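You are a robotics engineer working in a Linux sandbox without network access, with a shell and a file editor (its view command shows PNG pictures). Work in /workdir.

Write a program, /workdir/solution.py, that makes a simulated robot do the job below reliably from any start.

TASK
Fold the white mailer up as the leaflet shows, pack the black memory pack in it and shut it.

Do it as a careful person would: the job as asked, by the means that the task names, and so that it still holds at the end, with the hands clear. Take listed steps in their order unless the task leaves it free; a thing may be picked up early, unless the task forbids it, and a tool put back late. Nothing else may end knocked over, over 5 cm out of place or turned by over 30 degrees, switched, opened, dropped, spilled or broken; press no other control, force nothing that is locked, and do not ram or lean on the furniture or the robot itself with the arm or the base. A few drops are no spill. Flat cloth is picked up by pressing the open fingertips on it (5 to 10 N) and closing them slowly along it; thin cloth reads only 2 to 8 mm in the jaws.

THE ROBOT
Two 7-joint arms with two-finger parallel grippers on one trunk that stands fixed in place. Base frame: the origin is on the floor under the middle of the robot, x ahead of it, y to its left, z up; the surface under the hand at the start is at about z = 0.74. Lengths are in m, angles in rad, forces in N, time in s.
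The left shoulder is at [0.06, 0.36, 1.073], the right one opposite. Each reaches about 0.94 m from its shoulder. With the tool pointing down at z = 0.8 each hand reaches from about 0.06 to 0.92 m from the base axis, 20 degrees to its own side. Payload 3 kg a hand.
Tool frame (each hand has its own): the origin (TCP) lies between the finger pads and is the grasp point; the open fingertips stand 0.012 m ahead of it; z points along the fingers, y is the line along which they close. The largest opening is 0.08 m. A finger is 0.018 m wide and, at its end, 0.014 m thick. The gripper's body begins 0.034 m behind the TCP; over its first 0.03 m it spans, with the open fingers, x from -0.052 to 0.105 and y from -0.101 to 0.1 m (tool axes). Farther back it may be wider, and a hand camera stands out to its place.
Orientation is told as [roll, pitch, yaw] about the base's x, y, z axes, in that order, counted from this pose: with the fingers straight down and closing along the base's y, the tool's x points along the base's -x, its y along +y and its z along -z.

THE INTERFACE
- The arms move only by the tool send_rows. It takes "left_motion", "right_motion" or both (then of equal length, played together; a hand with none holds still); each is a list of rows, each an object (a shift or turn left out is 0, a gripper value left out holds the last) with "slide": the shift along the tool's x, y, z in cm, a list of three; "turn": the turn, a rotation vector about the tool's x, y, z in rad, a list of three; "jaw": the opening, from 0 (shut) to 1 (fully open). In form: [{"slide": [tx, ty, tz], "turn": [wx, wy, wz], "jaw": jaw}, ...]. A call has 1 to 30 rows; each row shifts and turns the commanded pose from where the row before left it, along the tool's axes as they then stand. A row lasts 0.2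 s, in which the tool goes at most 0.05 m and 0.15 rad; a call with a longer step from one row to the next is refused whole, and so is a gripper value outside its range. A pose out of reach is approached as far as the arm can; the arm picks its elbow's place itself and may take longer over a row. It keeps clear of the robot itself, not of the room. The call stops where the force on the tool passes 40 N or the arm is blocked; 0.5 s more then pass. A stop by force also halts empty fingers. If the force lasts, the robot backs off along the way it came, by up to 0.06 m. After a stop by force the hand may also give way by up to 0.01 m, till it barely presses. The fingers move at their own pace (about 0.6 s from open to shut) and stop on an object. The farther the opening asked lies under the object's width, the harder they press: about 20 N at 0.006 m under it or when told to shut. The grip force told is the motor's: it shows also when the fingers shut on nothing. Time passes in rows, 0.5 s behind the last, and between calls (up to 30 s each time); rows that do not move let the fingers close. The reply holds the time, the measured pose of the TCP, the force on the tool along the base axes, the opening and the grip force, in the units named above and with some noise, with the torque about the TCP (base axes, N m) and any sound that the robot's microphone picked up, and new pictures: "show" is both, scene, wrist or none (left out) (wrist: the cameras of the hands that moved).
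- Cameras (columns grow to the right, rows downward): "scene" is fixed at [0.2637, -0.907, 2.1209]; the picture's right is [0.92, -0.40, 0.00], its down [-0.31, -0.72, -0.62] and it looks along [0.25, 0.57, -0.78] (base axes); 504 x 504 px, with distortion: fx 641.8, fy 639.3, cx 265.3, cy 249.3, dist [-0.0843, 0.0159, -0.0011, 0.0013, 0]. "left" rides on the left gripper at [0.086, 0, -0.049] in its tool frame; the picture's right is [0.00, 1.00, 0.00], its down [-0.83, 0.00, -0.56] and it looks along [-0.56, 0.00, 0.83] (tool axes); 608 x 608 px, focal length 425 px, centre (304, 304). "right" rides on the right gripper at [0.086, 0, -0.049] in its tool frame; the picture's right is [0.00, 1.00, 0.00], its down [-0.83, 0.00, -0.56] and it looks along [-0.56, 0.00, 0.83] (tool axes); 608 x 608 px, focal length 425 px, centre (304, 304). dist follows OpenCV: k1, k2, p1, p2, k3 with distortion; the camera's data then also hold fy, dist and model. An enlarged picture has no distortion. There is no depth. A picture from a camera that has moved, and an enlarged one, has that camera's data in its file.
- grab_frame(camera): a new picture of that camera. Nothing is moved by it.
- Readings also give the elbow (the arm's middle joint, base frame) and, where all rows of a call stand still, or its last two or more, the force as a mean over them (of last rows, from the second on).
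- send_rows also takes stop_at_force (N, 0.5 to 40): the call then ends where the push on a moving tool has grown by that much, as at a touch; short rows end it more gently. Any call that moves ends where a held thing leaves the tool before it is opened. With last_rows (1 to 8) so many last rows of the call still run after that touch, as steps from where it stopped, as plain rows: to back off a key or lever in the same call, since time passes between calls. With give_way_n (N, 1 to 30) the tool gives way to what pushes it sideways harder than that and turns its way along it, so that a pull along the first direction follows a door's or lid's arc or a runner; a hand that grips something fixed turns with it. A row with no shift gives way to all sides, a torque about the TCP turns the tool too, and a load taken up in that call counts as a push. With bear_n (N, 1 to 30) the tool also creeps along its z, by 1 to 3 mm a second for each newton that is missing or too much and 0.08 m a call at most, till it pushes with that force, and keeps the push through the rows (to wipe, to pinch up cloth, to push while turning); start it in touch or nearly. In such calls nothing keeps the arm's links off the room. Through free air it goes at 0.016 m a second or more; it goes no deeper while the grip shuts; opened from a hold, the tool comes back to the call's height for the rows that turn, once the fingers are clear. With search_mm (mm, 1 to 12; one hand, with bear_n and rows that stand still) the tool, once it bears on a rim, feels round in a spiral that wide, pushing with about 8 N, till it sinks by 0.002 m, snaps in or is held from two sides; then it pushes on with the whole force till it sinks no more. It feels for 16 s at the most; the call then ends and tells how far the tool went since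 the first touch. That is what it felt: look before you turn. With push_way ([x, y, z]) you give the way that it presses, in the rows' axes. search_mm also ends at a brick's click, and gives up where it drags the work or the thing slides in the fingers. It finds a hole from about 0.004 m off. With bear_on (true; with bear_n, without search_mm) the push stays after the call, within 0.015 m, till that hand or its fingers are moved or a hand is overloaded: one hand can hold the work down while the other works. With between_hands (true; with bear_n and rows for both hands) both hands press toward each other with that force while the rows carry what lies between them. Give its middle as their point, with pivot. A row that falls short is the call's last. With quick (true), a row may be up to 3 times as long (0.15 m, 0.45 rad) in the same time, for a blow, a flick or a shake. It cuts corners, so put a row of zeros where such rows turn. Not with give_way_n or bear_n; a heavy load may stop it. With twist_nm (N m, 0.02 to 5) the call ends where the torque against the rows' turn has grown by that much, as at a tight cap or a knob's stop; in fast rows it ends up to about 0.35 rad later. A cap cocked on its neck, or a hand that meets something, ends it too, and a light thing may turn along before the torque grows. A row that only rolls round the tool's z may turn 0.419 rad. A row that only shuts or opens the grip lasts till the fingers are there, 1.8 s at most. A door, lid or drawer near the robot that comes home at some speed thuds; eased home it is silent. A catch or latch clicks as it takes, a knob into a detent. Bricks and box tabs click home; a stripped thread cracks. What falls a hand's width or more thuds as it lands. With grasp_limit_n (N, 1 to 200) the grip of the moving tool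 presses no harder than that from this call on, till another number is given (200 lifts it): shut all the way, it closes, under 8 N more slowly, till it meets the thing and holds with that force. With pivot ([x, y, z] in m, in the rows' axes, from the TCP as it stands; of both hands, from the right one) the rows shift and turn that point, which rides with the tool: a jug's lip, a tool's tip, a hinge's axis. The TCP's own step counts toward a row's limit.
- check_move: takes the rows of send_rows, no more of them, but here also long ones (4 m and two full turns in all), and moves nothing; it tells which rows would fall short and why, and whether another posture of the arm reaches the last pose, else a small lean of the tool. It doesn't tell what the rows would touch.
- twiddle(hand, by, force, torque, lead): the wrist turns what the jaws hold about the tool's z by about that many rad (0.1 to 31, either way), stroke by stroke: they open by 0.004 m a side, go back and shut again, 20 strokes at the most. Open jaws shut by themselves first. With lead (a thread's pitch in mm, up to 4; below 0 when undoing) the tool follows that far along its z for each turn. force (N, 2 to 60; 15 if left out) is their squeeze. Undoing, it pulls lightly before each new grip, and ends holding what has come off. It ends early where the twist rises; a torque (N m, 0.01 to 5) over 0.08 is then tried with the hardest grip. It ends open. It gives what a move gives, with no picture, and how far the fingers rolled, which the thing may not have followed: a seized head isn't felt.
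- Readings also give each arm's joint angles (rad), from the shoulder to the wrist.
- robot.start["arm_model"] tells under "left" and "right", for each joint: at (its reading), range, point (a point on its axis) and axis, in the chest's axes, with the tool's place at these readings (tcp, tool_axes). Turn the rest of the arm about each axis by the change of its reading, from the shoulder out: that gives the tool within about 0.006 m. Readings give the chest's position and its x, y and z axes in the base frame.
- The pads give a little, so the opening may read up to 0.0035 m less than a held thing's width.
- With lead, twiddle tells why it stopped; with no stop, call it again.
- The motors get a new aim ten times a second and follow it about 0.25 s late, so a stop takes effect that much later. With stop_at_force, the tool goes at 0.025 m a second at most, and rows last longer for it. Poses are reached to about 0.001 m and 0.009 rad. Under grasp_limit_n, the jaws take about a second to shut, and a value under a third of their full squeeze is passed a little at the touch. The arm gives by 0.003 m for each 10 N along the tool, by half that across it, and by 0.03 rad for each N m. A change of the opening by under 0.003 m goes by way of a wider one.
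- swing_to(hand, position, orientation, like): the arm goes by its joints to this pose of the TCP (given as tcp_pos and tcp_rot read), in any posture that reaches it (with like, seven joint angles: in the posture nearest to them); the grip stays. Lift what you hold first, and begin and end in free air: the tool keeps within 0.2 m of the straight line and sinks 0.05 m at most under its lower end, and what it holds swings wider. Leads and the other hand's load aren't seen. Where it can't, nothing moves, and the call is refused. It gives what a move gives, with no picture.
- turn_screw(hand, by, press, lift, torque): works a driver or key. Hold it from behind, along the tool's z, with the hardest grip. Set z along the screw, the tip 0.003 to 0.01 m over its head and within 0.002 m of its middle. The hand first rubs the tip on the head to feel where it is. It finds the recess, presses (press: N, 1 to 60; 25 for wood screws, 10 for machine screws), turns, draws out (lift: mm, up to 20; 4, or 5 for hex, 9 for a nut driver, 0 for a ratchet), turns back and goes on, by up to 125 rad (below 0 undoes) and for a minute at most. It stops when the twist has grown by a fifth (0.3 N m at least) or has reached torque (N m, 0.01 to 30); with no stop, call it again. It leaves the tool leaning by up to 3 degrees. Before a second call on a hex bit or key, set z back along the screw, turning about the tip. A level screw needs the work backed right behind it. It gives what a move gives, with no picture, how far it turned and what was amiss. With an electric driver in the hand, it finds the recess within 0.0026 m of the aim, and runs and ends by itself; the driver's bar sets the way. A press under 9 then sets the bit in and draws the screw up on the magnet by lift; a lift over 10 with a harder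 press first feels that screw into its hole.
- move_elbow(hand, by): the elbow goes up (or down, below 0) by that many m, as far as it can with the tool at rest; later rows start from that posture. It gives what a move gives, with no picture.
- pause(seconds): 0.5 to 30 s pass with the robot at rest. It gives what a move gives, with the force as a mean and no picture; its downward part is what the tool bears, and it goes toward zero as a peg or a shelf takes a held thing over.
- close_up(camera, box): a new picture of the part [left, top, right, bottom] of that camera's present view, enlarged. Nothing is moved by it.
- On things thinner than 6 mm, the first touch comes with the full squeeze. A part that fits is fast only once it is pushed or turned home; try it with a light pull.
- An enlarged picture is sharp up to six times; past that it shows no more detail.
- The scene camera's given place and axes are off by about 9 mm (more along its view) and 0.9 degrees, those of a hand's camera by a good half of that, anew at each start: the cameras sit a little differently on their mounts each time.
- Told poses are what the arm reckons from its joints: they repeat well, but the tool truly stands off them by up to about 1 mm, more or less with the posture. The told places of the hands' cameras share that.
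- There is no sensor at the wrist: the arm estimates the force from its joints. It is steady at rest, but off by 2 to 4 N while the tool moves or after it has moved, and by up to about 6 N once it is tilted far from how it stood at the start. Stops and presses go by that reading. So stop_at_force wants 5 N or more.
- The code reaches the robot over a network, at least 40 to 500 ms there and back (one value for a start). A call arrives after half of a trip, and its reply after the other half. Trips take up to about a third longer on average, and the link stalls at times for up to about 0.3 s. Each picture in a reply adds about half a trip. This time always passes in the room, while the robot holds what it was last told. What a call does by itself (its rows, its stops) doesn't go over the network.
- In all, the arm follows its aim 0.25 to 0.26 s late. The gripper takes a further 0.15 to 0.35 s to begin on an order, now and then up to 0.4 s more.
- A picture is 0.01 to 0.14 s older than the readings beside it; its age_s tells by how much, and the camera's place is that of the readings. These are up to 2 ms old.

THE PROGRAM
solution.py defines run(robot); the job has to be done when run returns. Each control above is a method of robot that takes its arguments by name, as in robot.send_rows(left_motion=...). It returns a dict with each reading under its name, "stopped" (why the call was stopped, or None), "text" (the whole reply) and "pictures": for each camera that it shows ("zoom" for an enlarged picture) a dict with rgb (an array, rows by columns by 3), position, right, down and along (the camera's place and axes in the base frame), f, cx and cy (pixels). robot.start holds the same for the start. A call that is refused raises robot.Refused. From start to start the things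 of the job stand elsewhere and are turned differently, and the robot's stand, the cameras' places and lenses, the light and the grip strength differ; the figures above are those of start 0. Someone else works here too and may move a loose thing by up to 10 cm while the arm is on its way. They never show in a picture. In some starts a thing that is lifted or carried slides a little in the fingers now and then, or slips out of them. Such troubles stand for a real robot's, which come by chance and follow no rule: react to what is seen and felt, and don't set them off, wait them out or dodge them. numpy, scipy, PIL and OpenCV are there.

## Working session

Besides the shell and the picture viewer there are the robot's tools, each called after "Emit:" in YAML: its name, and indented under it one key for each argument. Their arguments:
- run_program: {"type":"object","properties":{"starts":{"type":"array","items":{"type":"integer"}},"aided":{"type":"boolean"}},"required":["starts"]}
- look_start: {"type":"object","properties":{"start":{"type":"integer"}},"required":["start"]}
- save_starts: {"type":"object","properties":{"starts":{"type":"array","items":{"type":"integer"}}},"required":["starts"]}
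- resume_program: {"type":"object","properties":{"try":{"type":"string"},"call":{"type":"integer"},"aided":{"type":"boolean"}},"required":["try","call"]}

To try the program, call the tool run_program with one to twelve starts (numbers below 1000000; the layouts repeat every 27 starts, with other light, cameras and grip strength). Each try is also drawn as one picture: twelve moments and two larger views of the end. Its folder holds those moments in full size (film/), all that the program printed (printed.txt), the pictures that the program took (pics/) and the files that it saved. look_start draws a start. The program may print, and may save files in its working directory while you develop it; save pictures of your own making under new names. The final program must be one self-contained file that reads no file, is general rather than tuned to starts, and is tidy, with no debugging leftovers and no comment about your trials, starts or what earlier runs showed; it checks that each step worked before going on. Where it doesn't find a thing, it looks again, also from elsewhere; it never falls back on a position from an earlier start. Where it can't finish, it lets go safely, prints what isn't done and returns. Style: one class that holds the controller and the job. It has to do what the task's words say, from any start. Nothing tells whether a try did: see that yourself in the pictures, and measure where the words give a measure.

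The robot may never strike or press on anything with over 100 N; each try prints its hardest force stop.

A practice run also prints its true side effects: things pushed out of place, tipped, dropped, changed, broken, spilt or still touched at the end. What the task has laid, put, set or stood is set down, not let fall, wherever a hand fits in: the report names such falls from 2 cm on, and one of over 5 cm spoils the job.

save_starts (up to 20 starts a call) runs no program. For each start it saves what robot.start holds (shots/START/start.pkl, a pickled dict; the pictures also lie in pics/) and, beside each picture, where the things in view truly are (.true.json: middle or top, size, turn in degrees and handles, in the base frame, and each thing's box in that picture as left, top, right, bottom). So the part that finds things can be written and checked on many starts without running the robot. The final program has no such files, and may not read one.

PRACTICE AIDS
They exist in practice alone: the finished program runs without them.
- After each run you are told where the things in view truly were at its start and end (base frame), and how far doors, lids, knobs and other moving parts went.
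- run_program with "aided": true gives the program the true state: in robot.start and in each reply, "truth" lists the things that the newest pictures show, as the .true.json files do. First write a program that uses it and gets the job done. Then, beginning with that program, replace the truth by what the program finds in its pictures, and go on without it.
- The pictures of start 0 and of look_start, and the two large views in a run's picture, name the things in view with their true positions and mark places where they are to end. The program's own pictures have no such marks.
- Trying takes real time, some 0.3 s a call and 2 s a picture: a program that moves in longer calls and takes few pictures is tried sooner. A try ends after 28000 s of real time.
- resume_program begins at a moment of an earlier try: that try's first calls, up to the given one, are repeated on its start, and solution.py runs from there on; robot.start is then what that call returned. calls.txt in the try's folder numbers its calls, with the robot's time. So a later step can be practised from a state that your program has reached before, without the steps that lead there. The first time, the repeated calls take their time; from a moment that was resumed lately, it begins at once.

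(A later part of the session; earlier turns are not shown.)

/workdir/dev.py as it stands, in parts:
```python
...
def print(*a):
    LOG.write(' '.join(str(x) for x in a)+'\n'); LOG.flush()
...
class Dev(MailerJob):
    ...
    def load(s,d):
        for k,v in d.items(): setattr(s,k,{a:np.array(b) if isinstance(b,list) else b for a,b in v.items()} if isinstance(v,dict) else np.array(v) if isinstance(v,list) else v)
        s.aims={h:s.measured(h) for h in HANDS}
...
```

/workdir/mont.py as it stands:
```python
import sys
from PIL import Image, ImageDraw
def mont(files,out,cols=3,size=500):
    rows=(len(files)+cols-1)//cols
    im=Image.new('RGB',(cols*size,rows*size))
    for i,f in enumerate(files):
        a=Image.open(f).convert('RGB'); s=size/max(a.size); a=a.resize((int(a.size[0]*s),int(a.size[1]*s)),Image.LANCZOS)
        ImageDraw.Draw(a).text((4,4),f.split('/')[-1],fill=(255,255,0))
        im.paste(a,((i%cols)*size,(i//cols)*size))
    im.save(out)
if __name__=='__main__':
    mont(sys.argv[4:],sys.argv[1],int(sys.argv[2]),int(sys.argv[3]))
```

Emit:
run_program:
  starts: [0,4,22,26]
  aided: true

```text
start 0: the program ran to its end; ended at 336 s after 115 calls; force stops 13, the hardest at 40 N; side effects: none; picture: runs/039_start0/film.png
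truly, at the start (base frame, m): white mailer middle [0.645, 0.003, 0.741], turned 93.0 degrees; black memory pack middle [0.607, 0.264, 0.753], turned 13.0 degrees; white mailer inside top [0.641, 0.003, 0.743], turned 93.0 degrees; white mailer left lid wing middle [0.485, -0.107, 0.741], turned to 0.0 degrees (shut 90.0, open 0.0); microswitch middle [0.595, 0.378, 0.745], turned -97.0 degrees; microswitch middle [0.646, 0.378, 0.745], turned -93.0 degrees; white mailer left back ear middle [0.569, -0.116, 0.741], turned to 0.0 degrees (shut 90.0, open 0.0); steel stick middle [0.713, 0.436, 0.784], turned -90.0 degrees; microswitch middle [0.594, 0.446, 0.745], turned -86.0 degrees; white dust washer middle [0.713, 0.362, 0.746], turned 90.0 degrees; microswitch middle [0.646, 0.446, 0.745], turned -81.0 degrees; white mailer lid middle [0.481, -0.005, 0.741], turned to -0.0 degrees (shut 90.0, open 0.0); white mailer back wall middle [0.562, -0.001, 0.741], turned to -0.0 degrees (shut 90.0, open 0.0); white mailer right inner wall middle [0.636, 0.182, 0.741], turned to 0.0 degrees (shut 90.0, open 0.0); white mailer left outer wall middle [0.651, -0.117, 0.741], turned to -0.0 degrees (shut 90.0, open 0.0); white mailer left wall top middle [0.653, -0.147, 0.741], turned to 0.0 degrees (shut 90.0, open 0.0)
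truly, at the end (base frame, m): white mailer middle [0.714, -0.041, 0.741], turned 97.0 degrees; black memory pack middle [0.607, 0.264, 0.753], turned 13.0 degrees; white mailer inside top [0.71, -0.041, 0.743], turned 97.0 degrees; white mailer back wall middle [0.632, -0.051, 0.742], turned to 0.0 degrees (shut 90.0, open 0.0); white mailer right back ear middle [0.618, 0.062, 0.742], turned to 0.1 degrees (shut 90.0, open 0.0); white mailer right outer wall middle [0.699, 0.078, 0.742], turned to 0.0 degrees (shut 90.0, open 0.0); white mailer right lid wing middle [0.537, 0.038, 0.742], turned to 0.3 degrees (shut 90.0, open 0.0); white mailer lid middle [0.551, -0.062, 0.742], turned to -0.0 degrees (shut 90.0, open 0.0); white mailer right wall top middle [0.695, 0.108, 0.742], turned to 0.0 degrees (shut 90.0, open 0.0); white mailer right inner wall middle [0.691, 0.137, 0.742], turned to -0.0 degrees (shut 90.0, open 0.0); white mailer front wall middle [0.796, -0.03, 0.742], turned to 0.2 degrees (shut 90.0, open 0.0); white mailer right front ear middle [0.78, 0.084, 0.742], turned to 0.0 degrees (shut 90.0, open 0.0); white mailer left back ear middle [0.648, -0.165, 0.742], turned to 0.4 degrees (shut 90.0, open 0.0); white mailer tuck flap middle [0.474, -0.072, 0.742], turned to -0.0 degrees (shut 90.0, open 0.0); white mailer left lid wing middle [0.563, -0.162, 0.742], turned to 0.4 degrees (shut 90.0, open 0.0); white mailer left outer wall middle [0.73, -0.16, 0.742], turned to 0.0 degrees (shut 90.0, open 0.0)
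truly, parts that move: white mailer left lid wing turns from 90 (shut) to 0 (open) degrees: 0 at the start, 0 to 0.5 on the way, 0.4 at the end; white mailer left back ear turns from 90 (shut) to 0 (open) degrees: 0 at the start, 0 to 0.5 on the way, 0.4 at the end; white mailer lid turns from 90 (shut) to 0 (open) degrees: -0 at the start, -0.1 to -0 on the way, -0 at the end; white mailer back wall turns from 90 (shut) to 0 (open) degrees: -0 at the start, -0 to 0.1 on the way, 0 at the end; white mailer right inner wall turns from 90 (shut) to 0 (open) degrees: 0 at the start, 0 to 0 on the way, -0 at the end; white mailer left outer wall turns from 90 (shut) to 0 (open) degrees: -0 at the start, -0 to 0.2 on the way, 0 at the end; white mailer left wall top turns from 90 (shut) to 0 (open) degrees: 0 at the start, 0 to 0 on the way, 0 at the end; white mailer right wall top turns from 90 (shut) to 0 (open) degrees: 0 at the start, 0 to 0 on the way, 0 at the end

start 4: the program ran to its end; ended at 243 s after 113 calls; force stops 35, the hardest at 40 N; side effects: none; picture: runs/039_start4/film.png
truly, at the start (base frame, m): white mailer middle [0.509, -0.034, 0.741], turned -86.0 degrees; black memory pack middle [0.559, 0.238, 0.753], turned 174.0 degrees; white mailer inside top [0.513, -0.034, 0.743], turned -86.0 degrees; steel stick middle [0.563, 0.436, 0.784], turned -90.0 degrees; white dust washer middle [0.563, 0.362, 0.746], turned 90.0 degrees; red ball knob middle [0.639, 0.43, 0.758], turned 90.0 degrees; white mailer right outer wall middle [0.516, -0.154, 0.741], turned to -0.0 degrees (shut 90.0, open 0.0); pink stick holder middle [0.563, 0.436, 0.747], turned -90.0 degrees; microswitch middle [0.496, 0.378, 0.745],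 turned -93.0 degrees; white mailer right wall top middle [0.518, -0.184, 0.741], turned to 0.0 degrees (shut 90.0, open 0.0); white mailer right back ear middle [0.598, -0.143, 0.741], turned to 0.0 degrees (shut 90.0, open 0.0); white mailer right inner wall middle [0.52, -0.213, 0.741], turned to 0.0 degrees (shut 90.0, open 0.0); white mailer right front ear middle [0.435, -0.154, 0.741], turned to -0.0 degrees (shut 90.0, open 0.0); microswitch middle [0.496, 0.446, 0.745], turned -81.0 degrees; white mailer back wall middle [0.592, -0.029, 0.741], turned to -0.0 degrees (shut 90.0, open 0.0); white mailer front wall middle [0.426, -0.039, 0.741], turned to 0.0 degrees (shut 90.0, open 0.0)
truly, at the end (base frame, m): white mailer middle [0.546, -0.016, 0.741], turned -86.0 degrees; black memory pack middle [0.559, 0.238, 0.753], turned 174.0 degrees; white mailer inside top [0.55, -0.016, 0.743], turned -86.0 degrees; white mailer front wall middle [0.464, -0.021, 0.742], turned to 1.3 degrees (shut 90.0, open 0.0); white mailer right front ear middle [0.472, -0.136, 0.742], turned to 0.0 degrees (shut 90.0, open 0.0); white mailer right outer wall middle [0.554, -0.136, 0.742], turned to 0.4 degrees (shut 90.0, open 0.0); white mailer back wall middle [0.629, -0.01, 0.741], turned to -0.0 degrees (shut 90.0, open 0.0); white mailer right wall top middle [0.556, -0.165, 0.742], turned to -0.0 degrees (shut 90.0, open 0.0); white mailer left outer wall middle [0.538, 0.104, 0.742], turned to 0.1 degrees (shut 90.0, open 0.0); white mailer right back ear middle [0.635, -0.125, 0.742], turned to 0.3 degrees (shut 90.0, open 0.0); white mailer right inner wall middle [0.558, -0.195, 0.742], turned to 0.0 degrees (shut 90.0, open 0.0); white mailer left inner wall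 middle [0.534, 0.163, 0.742], turned to -0.0 degrees (shut 90.0, open 0.0); white mailer lid middle [0.71, -0.005, 0.742], turned to 0.0 degrees (shut 90.0, open 0.0); white mailer right lid wing middle [0.718, -0.106, 0.742], turned to 0.0 degrees (shut 90.0, open 0.0); white mailer left lid wing middle [0.705, 0.096, 0.742], turned to 0.3 degrees (shut 90.0, open 0.0); microswitch middle [0.496, 0.378, 0.745], turned -93.0 degrees
truly, parts that move: white mailer right outer wall turns from 90 (shut) to 0 (open) degrees: -0 at the start, -0 to 0.5 on the way, 0.4 at the end; white mailer right wall top turns from 90 (shut) to 0 (open) degrees: 0 at the start, 0 to 0 on the way, -0 at the end; white mailer right back ear turns from 90 (shut) to 0 (open) degrees: 0 at the start, 0 to 0.3 on the way, 0.3 at the end; white mailer right inner wall turns from 90 (shut) to 0 (open) degrees: 0 at the start, 0 to 0 on the way, 0 at the end; white mailer right front ear turns from 90 (shut) to 0 (open) degrees: -0 at the start, -0 to -0 on the way, 0 at the end; white mailer back wall turns from 90 (shut) to 0 (open) degrees: -0 at the start, -0 to 0.1 on the way, -0 at the end; white mailer front wall turns from 90 (shut) to 0 (open) degrees: 0 at the start, 0 to 1.3 on the way, 1.3 at the end; white mailer left outer wall turns from 90 (shut) to 0 (open) degrees: -0 at the start, -0 to 0.4 on the way, 0.1 at the end

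start 22: the program ran to its end; ended at 274 s after 114 calls; force stops 25, the hardest at 40 N; side effects: none; picture: runs/039_start22/film.png
truly, at the start (base frame, m): white mailer middle [0.597, -0.253, 0.742], turned -150.0 degrees; black memory pack middle [0.535, 0.048, 0.753], turned -29.0 degrees; white mailer inside top [0.599, -0.256, 0.743], turned -150.0 degrees; white mailer right inner wall middle [0.442, -0.343, 0.742], turned to -0.0 degrees (shut 90.0, open 0.0); white mailer right wall top middle [0.467, -0.328, 0.742], turned to -0.0 degrees (shut 90.0, open 0.0); white mailer right outer wall middle [0.493, -0.313, 0.742], turned to -0.0 degrees (shut 90.0, open 0.0); white mailer right back ear middle [0.539, -0.381, 0.742], turned to -0.0 degrees (shut 90.0, open 0.0); white mailer right front ear middle [0.457, -0.24, 0.742], turned to -0.0 degrees (shut 90.0, open 0.0); white mailer left front ear middle [0.656, -0.125, 0.742], turned to -0.0 degrees (shut 90.0, open 0.0); grey cloth tray middle [0.44, -0.592, 0.753], turned -90.0 degrees; microswitch middle [0.546, 0.278, 0.745], turned -93.0 degrees; white mailer front wall middle [0.556, -0.181, 0.742], turned to 0.0 degrees (shut 90.0, open 0.0); white mailer right lid wing middle [0.592, -0.447, 0.742], turned to -0.0 degrees (shut 90.0, open 0.0); microswitch middle [0.495, 0.278, 0.745], turned -97.0 degrees; white dust washer middle [0.613, 0.262, 0.746], turned 90.0 degrees; white mailer back wall middle [0.639, -0.325, 0.742], turned to 0.1 degrees (shut 90.0, open 0.0)
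truly, at the end (base frame, m): white mailer middle [0.657, -0.245, 0.741], turned -155.0 degrees; black memory pack middle [0.535, 0.048, 0.753], turned -29.0 degrees; white mailer inside top [0.659, -0.248, 0.743], turned -155.0 degrees; white mailer right outer wall middle [0.549, -0.296, 0.742], turned to 0.0 degrees (shut 90.0, open 0.0); white mailer right front ear middle [0.519, -0.22, 0.742], turned to 0.1 degrees (shut 90.0, open 0.0); white mailer front wall middle [0.622, -0.17, 0.742], turned to 0.1 degrees (shut 90.0, open 0.0); white mailer right wall top middle [0.522, -0.309, 0.742], turned to -0.0 degrees (shut 90.0, open 0.0); white mailer right back ear middle [0.589, -0.368, 0.742], turned to 0.1 degrees (shut 90.0, open 0.0); white mailer back wall middle [0.693, -0.32, 0.742], turned to 0.1 degrees (shut 90.0, open 0.0); white mailer right inner wall middle [0.496, -0.322, 0.742], turned to -0.0 degrees (shut 90.0, open 0.0); white mailer left outer wall middle [0.766, -0.193, 0.742], turned to 0.0 degrees (shut 90.0, open 0.0); white mailer left front ear middle [0.726, -0.122, 0.742], turned to 0.0 degrees (shut 90.0, open 0.0); white mailer right lid wing middle [0.637, -0.438, 0.742], turned to -0.0 degrees (shut 90.0, open 0.0); white mailer lid middle [0.728, -0.393, 0.742], turned to 0.5 degrees (shut 90.0, open 0.0); white mailer left back ear middle [0.796, -0.269, 0.742], turned to 0.0 degrees (shut 90.0, open 0.0); white mailer left wall top middle [0.793, -0.18, 0.742], turned to 0.3 degrees (shut 90.0, open 0.0)
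truly, parts that move: white mailer right inner wall turns from 90 (shut) to 0 (open) degrees: -0 at the start, -0 to -0 on the way, -0 at the end; white mailer right wall top turns from 90 (shut) to 0 (open) degrees: -0 at the start, -0 to -0 on the way, -0 at the end; white mailer right outer wall turns from 90 (shut) to 0 (open) degrees: -0 at the start, -0 to 0.5 on the way, 0 at the end; white mailer right back ear turns from 90 (shut) to 0 (open) degrees: -0 at the start, -0 to 0.1 on the way, 0.1 at the end; white mailer right front ear turns from 90 (shut) to 0 (open) degrees: -0 at the start, -0 to 0.1 on the way, 0.1 at the end; white mailer left front ear turns from 90 (shut) to 0 (open) degrees: -0 at the start, -0 to -0 on the way, 0 at the end; white mailer front wall turns from 90 (shut) to 0 (open) degrees: 0 at the start, 0 to 0.2 on the way, 0.1 at the end; white mailer right lid wing turns from 90 (shut) to 0 (open) degrees: -0 at the start, -0 to -0 on the way, -0 at the end

start 26: the program ran to its end; ended at 295 s after 113 calls; force stops 27, the hardest at 40 N; side effects: none; picture: runs/039_start26/film.png
truly, at the start (base frame, m): white mailer middle [0.594, -0.12, 0.741], turned -178.0 degrees; black memory pack middle [0.563, 0.139, 0.753], turned 50.0 degrees; white mailer inside top [0.594, -0.124, 0.743], turned -178.0 degrees; microswitch middle [0.545, 0.227, 0.745], turned -97.0 degrees; white mailer right back ear middle [0.482, -0.206, 0.741], turned to 0.0 degrees (shut 90.0, open 0.0); microswitch middle [0.596, 0.227, 0.745], turned -93.0 degrees; white mailer right lid wing middle [0.499, -0.289, 0.741], turned to 0.0 degrees (shut 90.0, open 0.0); microswitch middle [0.544, 0.296, 0.745], turned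 -86.0 degrees; white mailer back wall middle [0.597, -0.203, 0.741], turned to -0.0 degrees (shut 90.0, open 0.0); white mailer lid middle [0.6, -0.284, 0.741], turned to -0.0 degrees (shut 90.0, open 0.0); white mailer right outer wall middle [0.474, -0.124, 0.741], turned to -0.0 degrees (shut 90.0, open 0.0); microswitch middle [0.596, 0.296, 0.745], turned -81.0 degrees; steel stick middle [0.663, 0.286, 0.784], turned -90.0 degrees; white mailer right wall top middle [0.444, -0.126, 0.741], turned to -0.0 degrees (shut 90.0, open 0.0); white dust washer middle [0.663, 0.212, 0.746], turned 90.0 degrees; white mailer right inner wall middle [0.415, -0.127, 0.741], turned to -0.0 degrees (shut 90.0, open 0.0)
truly, at the end (base frame, m): white mailer middle [0.631, -0.087, 0.741], turned -174.0 degrees; black memory pack middle [0.563, 0.139, 0.753], turned 50.0 degrees; white mailer inside top [0.632, -0.091, 0.743], turned -174.0 degrees; white mailer back wall middle [0.641, -0.17, 0.741], turned to -0.0 degrees (shut 90.0, open 0.0); white mailer right outer wall middle [0.512, -0.1, 0.742], turned to 0.0 degrees (shut 90.0, open 0.0); white mailer right back ear middle [0.527, -0.181, 0.742], turned to 0.1 degrees (shut 90.0, open 0.0); white mailer right wall top middle [0.483, -0.104, 0.742], turned to -0.0 degrees (shut 90.0, open 0.0); white mailer front wall middle [0.622, -0.005, 0.742], turned to 0.2 degrees (shut 90.0, open 0.0); white mailer right front ear middle [0.509, -0.019, 0.742], turned to 0.0 degrees (shut 90.0, open 0.0); white mailer lid middle [0.65, -0.251, 0.742], turned to 0.0 degrees (shut 90.0, open 0.0); white mailer right inner wall middle [0.453, -0.107, 0.742], turned to -0.0 degrees (shut 90.0, open 0.0); white mailer right lid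 wing middle [0.549, -0.263, 0.742], turned to 0.1 degrees (shut 90.0, open 0.0); white mailer left outer wall middle [0.751, -0.074, 0.742], turned to 0.2 degrees (shut 90.0, open 0.0); white mailer left back ear middle [0.754, -0.156, 0.742], turned to 0.1 degrees (shut 90.0, open 0.0); white mailer left front ear middle [0.736, 0.007, 0.742], turned to 0.0 degrees (shut 90.0, open 0.0); white mailer left wall top middle [0.78, -0.071, 0.742], turned to 0.0 degrees (shut 90.0, open 0.0)
truly, parts that move: white mailer right back ear turns from 90 (shut) to 0 (open) degrees: 0 at the start, 0 to 0.1 on the way, 0.1 at the end; white mailer right lid wing turns from 90 (shut) to 0 (open) degrees: 0 at the start, 0 to 0.1 on the way, 0.1 at the end; white mailer back wall turns from 90 (shut) to 0 (open) degrees: -0 at the start, -0 to -0 on the way, -0 at the end; white mailer lid turns from 90 (shut) to 0 (open) degrees: -0 at the start, -0 to 0.1 on the way, 0 at the end; white mailer right outer wall turns from 90 (shut) to 0 (open) degrees: -0 at the start, -0 to 0.2 on the way, 0 at the end; white mailer right wall top turns from 90 (shut) to 0 (open) degrees: -0 at the start, -0 to -0 on the way, -0 at the end; white mailer right inner wall turns from 90 (shut) to 0 (open) degrees: -0 at the start, -0 to -0 on the way, -0 at the end; white mailer tuck flap turns from 90 (shut) to 0 (open) degrees: -0 at the start, -0 to -0 on the way, -0 at the end
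```

```bash
cd /workdir; for s in 0 4 22 26; do echo "== $s"; grep -v "^   \[" runs/039_start$s/log.txt | cut -c1-120; done; grep "stopped" runs/039_start4/log.txt | cut -c1-60 | tr '\n' ';' | cut -c1-2000
```

```text
== 0
[645.   3.  93.]
free air jaw 0 stops 0 0.0
free air jaw 2 stops 0 2.0
VAR (0, 25, 0, 80, 17) stops 40 [12, 12, 10, 12]
VAR (20, 25, 0, 80, 17) stops 40 [13, 14, 12, 15]
VAR (0, 0, 0, 80, 17) stops 20 [15, 15, 17, 10]
VAR (0, 0, 0, 4, 17) stops 30 [13, 13, 14, 10]
VAR (0, 25, 0, 4, 17) stops 0 [14, 12, 14, 14]
VAR (10, 20, 10, 20, 17) stops 0 [13, 9, 11, 9]
VAR (0, 25, 0, 60, 17) stops 0 [12, 8, 12, 9]
VAR (0, 25, 0, 80, 10) stops 0 [8, 9, 11, 10]
VAR (0, -20, 0, 60, 17) stops 0 [11, 9, 13, 7]
== 4
[509. -34. -86.]
free air jaw 0 stops 0 0.0
free air jaw 2 stops 0 1.8
VAR (0, 25, 0, 80, 17) stops 41 [13, 14, 16, -1]
VAR (20, 25, 0, 80, 17) stops 41 [16, 12, 14, 1]
VAR (0, 0, 0, 80, 17) stops 30 [17, 17, 15, 17]
VAR (0, 0, 0, 4, 17) stops 40 [17, 14, 15, 13]
VAR (0, 25, 0, 4, 17) stops 40 [14, 15, 16, 16]
VAR (10, 20, 10, 20, 17) stops 20 [13, 14, 13, 15]
VAR (0, 25, 0, 60, 17) stops 40 [16, 15, 14, 18]
VAR (0, 25, 0, 80, 10) stops 40 [11, 9, 12, 10]
VAR (0, -20, 0, 60, 17) stops 40 [19, 18, 22, 19]
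== 22
[ 597. -253. -150.]
free air jaw 0 stops 0 0.0
free air jaw 2 stops 0 1.8
VAR (0, 25, 0, 80, 17) stops 30 [14, 14, 15, 16]
VAR (20, 25, 0, 80, 17) stops 40 [20, 16, 15, 16]
VAR (0, 0, 0, 80, 17) stops 40 [14, 14, 9, 11]
VAR (0, 0, 0, 4, 17) stops 40 [14, 13, 10, 14]
VAR (0, 25, 0, 4, 17) stops 40 [16, 15, 15, 17]
VAR (10, 20, 10, 20, 17) stops 20 [15, 12, 10, 13]
VAR (0, 25, 0, 60, 17) stops 20 [16, 15, 14, 16]
VAR (0, 25, 0, 80, 10) stops 10 [9, 9, 9, 9]
VAR (0, -20, 0, 60, 17) stops 10 [16, 16, 14, 16]
== 26
[ 594. -120. -178.]
free air jaw 0 stops 0 0.0
free air jaw 2 stops 0 1.4
VAR (0, 25, 0, 80, 17) stops 40 [16, 15, 14, 14]
VAR (20, 25, 0, 80, 17) stops 40 [17, 15, 20, 11]
VAR (0, 0, 0, 80, 17) stops 40 [17, 11, 14, 18]
VAR (0, 0, 0, 4, 17) stops 40 [15, 16, 12, 12]
VAR (0, 25, 0, 4, 17) stops 40 [17, 13, 15, 12]
VAR (10, 20, 10, 20, 17) stops 0 [14, 14, 12, 10]
VAR (0, 25, 0, 60, 17) stops 40 [12, 13, 11, 12]
VAR (0, 25, 0, 80, 10) stops 0 [12, 11, 14, 11]
VAR (0, -20, 0, 60, 17) stops 30 [17, 15, 13, 13]
   [18] tryit:1136 stopped in row 8 (right hand): the force ;   [20] tryit:1136 stopped in row 2 (right hand): the force ;   [22] tryit:1136 stopped in row 5 (right hand): the force ;   [23] tryit:1136 stopped in row 5 (right hand): the force ;   [24] tryit:1136 stopped in row 8 (right hand): the force ;   [29] tryit:1136 stopped in row 3 (right hand): the force ;   [31] tryit:1136 stopped in row 3 (right hand): the force ;   [33] tryit:1136 stopped in row 12 (right hand): the force;   [34] tryit:1136 stopped in row 5 (right hand): the force ;   [35] tryit:1136 stopped in row 8 (right hand): the force ;   [40] tryit:1136 stopped in row 2 (right hand): the force ;   [42] tryit:1136 stopped in row 3 (right hand): the force ;   [46] tryit:1136 stopped in row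 2 (right hand): the force ;   [51] tryit:1136 stopped in row 3 (right hand): the force ;   [53] tryit:1136 stopped in row 3 (right hand): the force ;   [55] tryit:1136 stopped in row 5 (right hand): the force ;   [57] tryit:1136 stopped in row 4 (right hand): the force ;   [62] tryit:1136 stopped in row 4 (right hand): the force ;   [64] tryit:1136 stopped in row 3 (right hand): the force ;   [66] tryit:1136 stopped in row 18 (right hand): the force;   [68] tryit:1136 stopped in row 17 (right hand): the force;   [73] tryit:1136 stopped in row 30 (right hand): the force;   [75] tryit:1136 stopped in row 30 (right hand): the force;   [84] tryit:1136 stopped in row 3 (right hand): the force ;   [86] tryit:1136 stopped in row 5 (right hand): the force ;   [88] tryit:1136 stopped in row 3 (right hand): the force ;   [90] tryit:1136 stopped in row 16 (right hand): the force;   [95] tryit:1136 stopped in row 8 (right hand): the force ;   [97] tryit:1136 stopped in row 30 (right hand): the force;   [99] tryit:1136 stopped in row 17 (right hand): the force;   [101] tryit:1136 stopped in row 3 (right hand): the force;   [106] tryit:1136 stopped in row 13 (right hand): the forc;   [108] tryit:1136 stopped in row 16 (right han
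```

```bash
cd /workdir; grep -oh "passed its limit at [0-9]* N" runs/*/log.txt runs/*/printed.txt | sort | uniq -c; grep -h "passed its limit" runs/0[0-3]*/log.txt runs/0[0-3]*/printed.txt | grep -v tryit | grep -v "^Turn\|^Rais" | cut -c1-330 | sort | uniq | head -20; sed -n 15,30p runs/039_start4/trace.txt; python3 -c "
import pickle;d=pickle.load(open('shots/4/start.pkl','rb'));print(d['text'][:1500]);print(d.keys())"
```

```text
    139 passed its limit at 40 N
      1 passed its limit at 46 N
   [106] raise_front_wall:775 stopped in row 2 (right hand): the force on the tool passed its limit at 40 N (the readings are from after the stop); the commanded pose is now the measured one
   [110] raise_front_wall:781 stopped in row 3 (right hand): the force on the tool passed its limit at 40 N (the readings are from after the stop); the commanded pose is now the measured one
   [11] stopped: stopped in row 5 (left hand): the force on the tool passed its limit at 46 N (the readings are from after the stop); the commanded pose is now the measured one
   [125] raise_front_wall:779 stopped in row 3 (right hand): the force on the tool passed its limit at 40 N (the readings are from after the stop); the commanded pose is now the measured one
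   [12] stopped: stopped in row 3 (left hand): the force on the tool passed its limit at 40 N (the readings are from after the stop); the commanded pose is now the measured one
   [130] raise_front_wall:778 stopped in row 8 (right hand): the force on the tool passed its limit at 40 N (the readings are from after the stop); the commanded pose is now the measured one
   [137] raise_front_wall:781 stopped in row 2 (right hand): the force on the tool passed its limit at 40 N (the readings are from after the stop); the commanded pose is now the measured one
   [142] turn_blank:678 stopped in row 26 (left hand): the force on the tool passed its limit at 40 N (the readings are from after the stop); the commanded pose is now the measured one
   [14] stopped: stopped in row 3 (left hand): the force on the tool passed its limit at 40 N (the readings are from after the stop); the commanded pose is now the measured one
   [151] raise_front_wall:780 stopped in row 6 (right hand): the force on the tool passed its limit at 40 N (the readings are from after the stop); the commanded pose is now the measured one
   [17] stopped: stopped in row 5 (left hand): the force on the tool passed its limit at 40 N (the readings are from after the stop); the commanded pose is now the measured one
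   [188] turn_blank:678 stopped in row 6 (left hand): the force on the tool passed its limit at 40 N (the readings are from after the stop); the commanded pose is now the measured one
   [234] turn_blank:678 stopped in row 5 (left hand): the force on the tool passed its limit at 40 N (the readings are from after the stop); the commanded pose is now the measured one
   [27] stopped: stopped in row 3 (right hand): the force on the tool passed its limit at 40 N (the readings are from after the stop); the commanded pose is now the measured one
   [280] turn_blank:678 stopped in row 17 (left hand): the force on the tool passed its limit at 40 N (the readings are from after the stop); the commanded pose is now the measured one
   [324] turn_blank:677 stopped in row 3 (right hand): the force on the tool passed its limit at 40 N (the readings are from after the stop); the commanded pose is now the measured one
   [3] stopped: stopped in row 3 (right hand): the force on the tool passed its limit at 40 N (the readings are from after the stop); the commanded pose is now the measured one
   [409] raise_front_wall:779 stopped in row 3 (right hand): the force on the tool passed its limit at 40 N (the readings are from after the stop); the commanded pose is now the measured one
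   [4] stopped: stopped in row 7 (right hand): the force on the tool passed its limit at 40 N (the readings are from after the stop); the commanded pose is now the measured one
   [53] turn_blank:675 stopped in row 5 (right hand): the force on the tool passed its limit at 40 N (the readings are from after the stop); the commanded pose is now the measured one
15 54 run:1155 A[ 2.   5.5 36.8] F[0. 2. 1.] j80 B[-361.3  -13.4  260.1] F[-0. -1.  1.] j80
16 55 tryit:1136 A[0.8 4.9 9.6] F[0. 3. 0.] j80 B[-361.3  -13.4  260.1] F[-1. -1.  1.] j80
17 57 tryit:1136 A[0.2 5.2 6.7] F[ 4. -0. 14.] j80 B[-361.3  -13.7  260.3] F[-1. -1. -0.] j80
18 59 tryit:1136 A[-7.6  5.9  6.7] F[ 2.  2. -1.] j80 B[-363.   -31.6  260.5] F[-1. -1. -0.] j80
19 61 tryit:1136 A[-3.8  6.   6.6] F[-6.  2. 14.] j80 B[-363.3  -31.7  260. ] F[ 1. -0.  1.] j80
20 62 tryit:1136 A[-0.3  7.   7.1] F[ 4.  5. -2.] j80 B[-360.8  -10.4  258.9] F[ 1.  1. -0.] j80
21 64 tryit:1136 A[-2.6  5.8  6.7] F[ 2.  4. 16.] j80 B[-361.9  -12.5  260.9] F[-1. -1.  2.] j80
22 65 tryit:1136 A[-10.    5.1   6.9] F[ 2.  3. -1.] j80 B[-361.2   10.3  261.7] F[-2. -0.  0.] j80
23 67 tryit:1136 A[-6.1  6.2  6.8] F[ 1.  2. -1.] j80 B[-361.6   10.   261.4] F[-1. -0. -0.] j80
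24 69 tryit:1136 A[-2.8 10.3  6.9] F[3. 1. 7.] j80 B[-364.3  -34.3  259.9] F[ 1. -1.  1.] j80
25 70 tryit:1136 A[ 1.4  6.2 35.6] F[ 1.  3. -1.] j80 B[-363.9  -33.3  259.2] F[ 1. -2.  0.] j80
26 72 run:1155 A[-0.9  6.3 35.7] F[ 1.  2. -0.] j80 B[-363.8  -33.2  259.3] F[ 1. -1.  0.] j80
27 73 tryit:1136 A[-1.1  5.7  9.5] F[ 1.  2. -1.] j80 B[-363.9  -33.4  259.3] F[ 1. -0.  1.] j80
28 75 tryit:1136 A[-1.3  5.9  6.6] F[ 4.  2. 15.] j80 B[-363.7  -33.7  259.5] F[ 1. -3. -0.] j80
29 76 tryit:1136 A[-3.8  6.5  7. ] F[ 2.  2. -1.] j80 B[-360.3    0.2  258.3] F[-2. -0. -0.] j80
30 77 tryit:1136 A[-4.   5.4  6.7] F[-1.  2. 12.] j80 B[-360.9   -0.5  259.3] F[ 1. -1.  1.] j80
clock: 0.0
left_tcp_pos: [0.5938, 0.3353, 1.0021]
left_tcp_rot: [0.0, 0.0, 0.0]
left_force: [0.0, 0.0, 0.0]
left_moment: [0.0, 0.0, 0.0]
left_opening: 0.08
left_finger_force: 0.0
left_joint angles: [0.07, 0.042, -0.023, 2.206, 0.002, 0.894, 0.045]
left_elbow: [0.1551, 0.3549, 1.3848]
right_tcp_pos: [0.5207, -0.1303, 1.0155]
right_tcp_rot: [0.0, 0.0, 0.002]
right_force: [0.0, 0.0, 0.0]
right_moment: [0.0, 0.0, 0.0]
right_opening: 0.08
right_finger_force: 0.1
right_joint angles: [0.38, -0.033, 0.08, 2.26, 0.003, 0.915, 0.459]
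right_elbow: [0.124, -0.3269, 1.392]
chest position: [-0.0, 0.0001, 1.0731]
chest axes: [[1.0, 0.0004, 0.0], [-0.0004, 1.0, 0.0], [0.0, 0.0, 1.0]]
dict_keys(['stopped', 'text', 'clock', 'left_tcp_pos', 'left_tcp_rot', 'left_force', 'left_moment', 'left_opening', 'left_finger_force', 'left_joint angles', 'left_elbow', 'right_tcp_pos', 'right_tcp_rot', 'right_force', 'right_moment', 'right_opening', 'right_finger_force', 'right_joint angles', 'right_elbow', 'chest position', 'chest axes', 'pictures', 'arm_model'])
```

```bash
cd /workdir
cat kin.py; sed -n 1,80p arm.py; grep "raise_back_wall" runs/038_start4/trace.txt | head -18 | cut -c1-140
```

```text
"""kinematics-only dry run: reach and arm clearance per step"""
import glob,sys,arm
exec(''.join(open(f).read() for f in sorted(glob.glob('src/*.py'))))
class Fake:
    class Refused(Exception): pass
    def __init__(s):
        s.P={'left':hand((550,200,1000),180),'right':hand((500,-250,1000),180)}; s.A={h:arm.Arm(h) for h in HANDS}; s.j=dict.fromkeys(HANDS,.08); s.t=0
        for h in HANDS: s.A[h].jump(s.P[h])
        s.start=s.rd(); s.reset()
    def reset(s):
        s.bad={}
        for h in HANDS: s.A[h].jump(s.P[h])
    def rd(s):
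        d=dict(text='',stopped=None,left_finger_force=0)
        for h in HANDS: d.update({h+'_tcp_pos':s.P[h][:3,3]/1000,h+'_tcp_rot':Rotation.from_matrix(s.P[h][:3,:3]@FINGERS_DOWN).as_euler('xyz'),h+'_opening':s.j[h],h+'_force':[0,0,15*(s.P[h][2,3]<760)]})
        return d
    def pause(s,seconds): s.t+=seconds; return s.rd()
    def send_rows(s,left_motion=None,right_motion=None,**k):
        M=dict(left=left_motion,right=right_motion); s.t+=.7; line=['%s:%d'%(f.f_code.co_name[:9],f.f_lineno) for f in stack() if f.f_code.co_name not in('go','travel','follow','swing','call','send_rows','stack','grip','press')][0]
        for i in range(len(left_motion or right_motion)):
            s.t+=.2
            for h,m in M.items():
                if m:
                    assert np.linalg.norm(m[i]['slide'])<=5 and np.linalg.norm(m[i]['turn'])<=.15
                    s.P[h]=s.P[h]@frame(np.array(m[i]['slide'])*10,turned(np.degrees(m[i]['turn']))); s.j[h]=m[i].get('jaw',s.j[h]/.08)*.08
                    e=s.A[h].ik(s.P[h],6)
                    if e>3:
                        e=s.A[h].jump(s.P[h])
                        if e>3: s.bad['IK %s %s %s'%(h[0],line,[n+1 for n in range(7) if min(abs(s.A[h].q[n]-s.A[h].lim[n]))<0.01])]=1
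                    r=np.linalg.norm(s.A[h].c[s.A[h].sl==5][0]-s.A[h].p[1])
                    if r>700: k='far %s %s'%(h[0],line); s.bad[k]=max(s.bad.get(k,0),round(r))
                    x=(s.A[h].c[:,0]-s.A[h].sr)[s.A[h].sl>=5].min()
                    if x<230: k='x %s %s'%(h[0],line); s.bad[k]=min(s.bad.get(k,999),round(x))
            c=arm.clearance(*s.A.values())
            if c[0]<(5 if c[1]==c[2]==7 else 35): k='%d-%d %s'%(c[1],c[2],line); s.bad[k]=min(s.bad.get(k,999),round(c[0]))
        return s.rd()
def stack():
    f=sys._getframe()
    while f: yield f; f=f.f_back
class K(MailerJob):
    def look(s,*n): return []
    def confirm_place(s,*r): pass
    def fit(s,v,place,*a,**k): return dict(place=s.place,folds=s.folds,share=1,mounts=s.mounts)
    def find_pack(s,*a): return s.pack
    def holds_pack(s): return True
    def do(s,name,side,f,*a):
        s.side=side; s.robot.reset(); f(*a); s.inspect()
        print(' %s%s'%(name,s.robot.bad or ''),end='')
def chain(site,yf=YAW_FRONT,yb=YAW_BACK,short=False):
    j=K(Fake()); j.site=np.array(site,float); j.place=np.r_[j.site,yf]; j.table_edge=350; j.pack=np.r_[j.site+(70,330),0]; print(site,yf,yb,end=':'); j.inspect()
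    j.do('B',-1,j.raise_front_wall); j.do('s',1,j.slide_to,np.r_[site,yb]); j.do('A',1,j.raise_back_wall)
    if not short:
        j.do('s',1,j.slide_to,np.r_[site,-90]); j.do('C',1,j.fold_ears); j.do('C',-1,j.fold_ears); j.do('D',-1,j.build_side_wall); j.do('D',1,j.build_side_wall); j.do('F',-1,j.put_pack_in); j.do('f',1,j.pack_is_in,None)
        j.do('E',1,j.fold_wing); j.do('E',-1,j.fold_wing); j.do('s',1,j.slide_to,np.r_[site,-180]); j.do('G',-1,j.close_up)
    print(' t=%.0f'%j.robot.t)
if __name__=='__main__': exec(sys.argv[1])
"""approximate kinematics and arm-arm clearance (mm, world)"""
import numpy as np, pickle
from scipy.spatial.transform import Rotation as Rot
AM=pickle.load(open('/workdir/shots/4/start.pkl','rb'))['arm_model']
def rodr(a,t):
    K=np.array([[0,-a[2],a[1]],[a[2],0,-a[0]],[-a[1],a[0],0]]); return np.eye(3)+np.sin(t)*K+(1-np.cos(t))*K@K
class Arm:
    def __init__(s,h):
        m=AM[h]; s.h=h; s.q0=np.array(m['at']); s.q=s.q0.copy(); s.lim=np.array(m['range']); s.p=np.array(m['point'])*1000+[0,0,1073]; s.a=np.array(m['axis']); s.a/=np.linalg.norm(s.a,axis=1)[:,None]
        s.M0=np.eye(4); s.M0[:3,:3]=Rot.from_matrix(np.array(m['tool_axes']).T).as_matrix(); s.M0[:3,3]=np.array(m['tcp'])*1000+[0,0,1073]
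        p=s.p; w=p[4]; f=s.a[4]*np.sign(s.a[4]@(w-p[3])); side=s.a[5]*np.sign(s.a[5][1])*(1 if h=='right' else -1)*BULGE; z=s.M0[:3,2]
        S=[(4,w+side*45,58),(4,w-f*230,60),(4,w-f*180+side*35,52),(3,p[3],70),(3,w-f*300,62)]+[(4,w-f*k+side*75,33) for k in(60,100,140)]
        S+=[(5,w,52),(5,p[6]-107*z-35*z,50),(5,p[6]-107*z,50),(5,p[6]-80*z,46),(5,(w+p[6]-107*z)/2,50)]
        H=[((0,0,-135),46),((0,0,-110),40),((-36,0,-65),20),((90,0,-66),26),((55,0,-92),16)]+[((0,y,zz),r) for y in(-78,-52,-26,0,26,52,78) for zz,r in((-56,23),(-78,27))]
        S+=[(6,(s.M0@[*c,1])[:3],r) for c,r in H]
        s.sl=np.array([x[0] for x in S]); s.sc=np.array([[*x[1],1] for x in S]); s.sr=np.array([x[2] for x in S])
    def fk(s,q):
        M=np.eye(4); L=[]; J=[]
        for i in range(7):
            J.append(((M@[*s.p[i],1])[:3],M[:3,:3]@s.a[i])); R=rodr(s.a[i],q[i]-s.q0[i]); D=np.eye(4); D[:3,:3]=R; D[:3,3]=s.p[i]-R@s.p[i]; M=M@D; L.append(M)
        E=M@s.M0; return E,np.array([np.r_[np.cross(a,E[:3,3]-p)/300,a] for p,a in J]).T,np.array(L)
    def ik(s,G,n=12):
        q=s.q.copy()
        for k in range(n):
            E,J,L=s.fk(q); e=np.r_[(G[:3,3]-E[:3,3])/300,Rot.from_matrix(G[:3,:3]@E[:3,:3].T).as_rotvec()]
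            Ji=J.T@np.linalg.inv(J@J.T+1e-3*np.eye(6)); pull=(s.q0-q)*[.1,.3,.3,.1,.1,.1,0]*(k<n-3)
            q=np.clip(q+np.clip(Ji@e+(np.eye(7)-Ji@J)@pull,-.3,.3),*s.lim.T)
        s.q=q; E,J,L=s.fk(q); s.c=np.einsum('nij,nj->ni',L[s.sl],s.sc)[:,:3]
        s.err=max(np.linalg.norm(G[:3,3]-E[:3,3]),300*Rot.from_matrix(G[:3,:3]@E[:3,:3].T).magnitude()); return s.err
    def jump(s,G):
        m=1 if s.h=='right' else -1; az=np.degrees(np.arctan2(m*G[1,3]+360,G[0,3]-60)); z=-G[:3,2]; a=np.cross([0,0,1],z); w=a/max(np.linalg.norm(a),1e-9)*np.arccos(np.clip(z[2],-1,1))
        x=Rot.from_rotvec(-w).apply(G[:3,0].copy()); c=(m*np.degrees(np.arctan2(x[1],x[0]))-az-45)%360+az+45
        s.q=s.q0.copy(); s.q[0]=np.radians(az); s.q[6]=np.clip(np.radians(az-c+180),*s.lim[6]); return s.ik(G,40)
def clearance(A,B):
    d=np.linalg.norm(A.c[:,None]-B.c[None],axis=2)-A.sr[:,None]-B.sr[None]; i,j=np.unravel_index(d.argmin(),d.shape); return d[i,j],A.sl[i]+1,B.sl[j]+1
BULGE=1
462 819 raise_back_wall:803 A[  1.  290.   50.3] F[ 0.  3. -1.] j44 B[ -72.1 -124.6  284.2] F[-1. -1. -2.] j80
463 822 raise_back_wall:804 A[  0.5 289.4  49.7] F[ 0.  3. -2.] j44 B[-162.7   -0.8   46.4] F[-1.  0.  0.] j80
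467 825 raise_back_wall:806 A[  0.4 289.4  49.6] F[ 0.  2. -3.] j44 B[-162.8   -0.9    9.1] F[ 0. -2.  0.] j80
468 827 raise_back_wall:806 A[  0.5 289.3  49.8] F[-0.  2. -3.] j44 B[-163.1   -0.4    5.7] F[ 2. -5.  9.] j80
469 828 raise_back_wall:806 A[  0.6 289.2  49.9] F[ 0.  2. -2.] j44 B[-163.1   -0.4    5.6] F[ 2. -3. 16.] j80
470 829 raise_back_wall:806 A[  0.5 289.3  49.8] F[ 1.  3. -2.] j44 B[-163.1   -0.4    5.6] F[-1. -2. 15.] j80
471 830 raise_back_wall:807 A[ -0.  283.7   0.8] F[ 0.  3. -1.] j44 B[-163.1   -0.4    5.6] F[ 0. -2. 16.] j80
472 831 raise_back_wall:808 A[ -0.9 281.9   0.5] F[ 0.  3. -2.] j44 B[-163.1   -0.4    5.6] F[ 0. -2. 15.] j80
473 834 raise_back_wall:809 A[  0.2 277.7   0.8] F[-1.  8. -0.] j44 B[-163.1   -0.5    5.6] F[ 1. -2. 15.] j80
474 836 raise_back_wall:810 A[  0.2 273.6  17.4] F[0. 7. 0.] j44 B[-162.9   -0.8    5.6] F[ 1. -3. 14.] j80
475 838 raise_back_wall:811 A[  2.3 270.9  17.6] F[ 2.  9. -2.] j44 B[-163.1   -0.8    5.6] F[ 2. -4. 14.] j80
476 842 raise_back_wall:812 A[  1.7 260.7  11.1] F[ 4.  7. -2.] j44 B[-163.4   -0.8    5.6] F[ 2. -7. 17.] j80
477 845 raise_back_wall:813 A[  0.4 166.3 170.1] F[-0.  1. -4.] j44 B[-163.4   -0.8    5.6] F[ 1. -4. 15.] j80
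478 847 raise_back_wall:814 A[  0.4  46.8 195. ] F[ 1.  3. -1.] j44 B[-163.4   -0.7    5.6] F[-0. -4. 16.] j80
491 883 raise_back_wall:803 A[ -0.7 289.2  50. ] F[ 0.  4. -0.] j44 B[-49.4  -8.1 276.2] F[ 0.  1. -0.] j80
492 886 raise_back_wall:804 A[ -0.3 289.1  50.2] F[ 1.  2. -2.] j44 B[-160.9   -0.8   37.1] F[ 0.  0. -2.] j80
```

```bash
cd /workdir; sed -n 812,816p runs/038_start4/solution.py; python3 kin.py "chain((500,-62),-168,-135,True);chain((594,-120),-168,-135,True)"; ls runs/038_start4/film; python3 mont.py /tmp/m.png 2 700 runs/038_start4/film/$(ls runs/038_start4/film | sed -n 11p) runs/038_start4/film/$(ls runs/038_start4/film | sed -n 10p)
```

```text
        self.go('A', both(258, 8, 258, 8), both(254, 10, 254, 10, 14), both(250, 14, 250, 14, 27), step=4, turn=4)
        self.go('A', *[arc(angle, 194 + angle / 10, 27) for angle in (7, 12, 18, 25, 33, 42, 51, 60)], step=20)
        self.go('A', *[arc(angle, 198, 28) for angle in range(68, 101, 8)], step=32)
        self.go('A', arc(105, 175, 28), arc(109, 140, 27), arc(113, 90, 24), arc(118, 42, 21), step=12)
        self.go('A', *[arc(angle, 42, 51 - angle / 4) for angle in np.linspace(122, overfold, 10)], step=4)
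(500, -62) -168 -135: B{'6-5 raise_fro:778': 35, '6-5 raise_fro:779': 30, '6-5 raise_fro:780': 22, '6-5 raise_fro:781': 23} s A{'x r raise_bac:820': 222, 'x r inspect:545': 221} t=125
(594, -120) -168 -135: B{'6-5 raise_fro:779': 35, '6-5 raise_fro:780': 26, '6-5 raise_fro:781': 28} s A{'far r raise_bac:812': 711, 'far r raise_bac:813': 709} t=125
00_0s.png
01_38s.png
02_74s.png
03_100s.png
04_152s.png
05_218s.png
06_309s.png
07_432s.png
08_596s.png
09_699s.png
10_819s.png
11_937s.png
```

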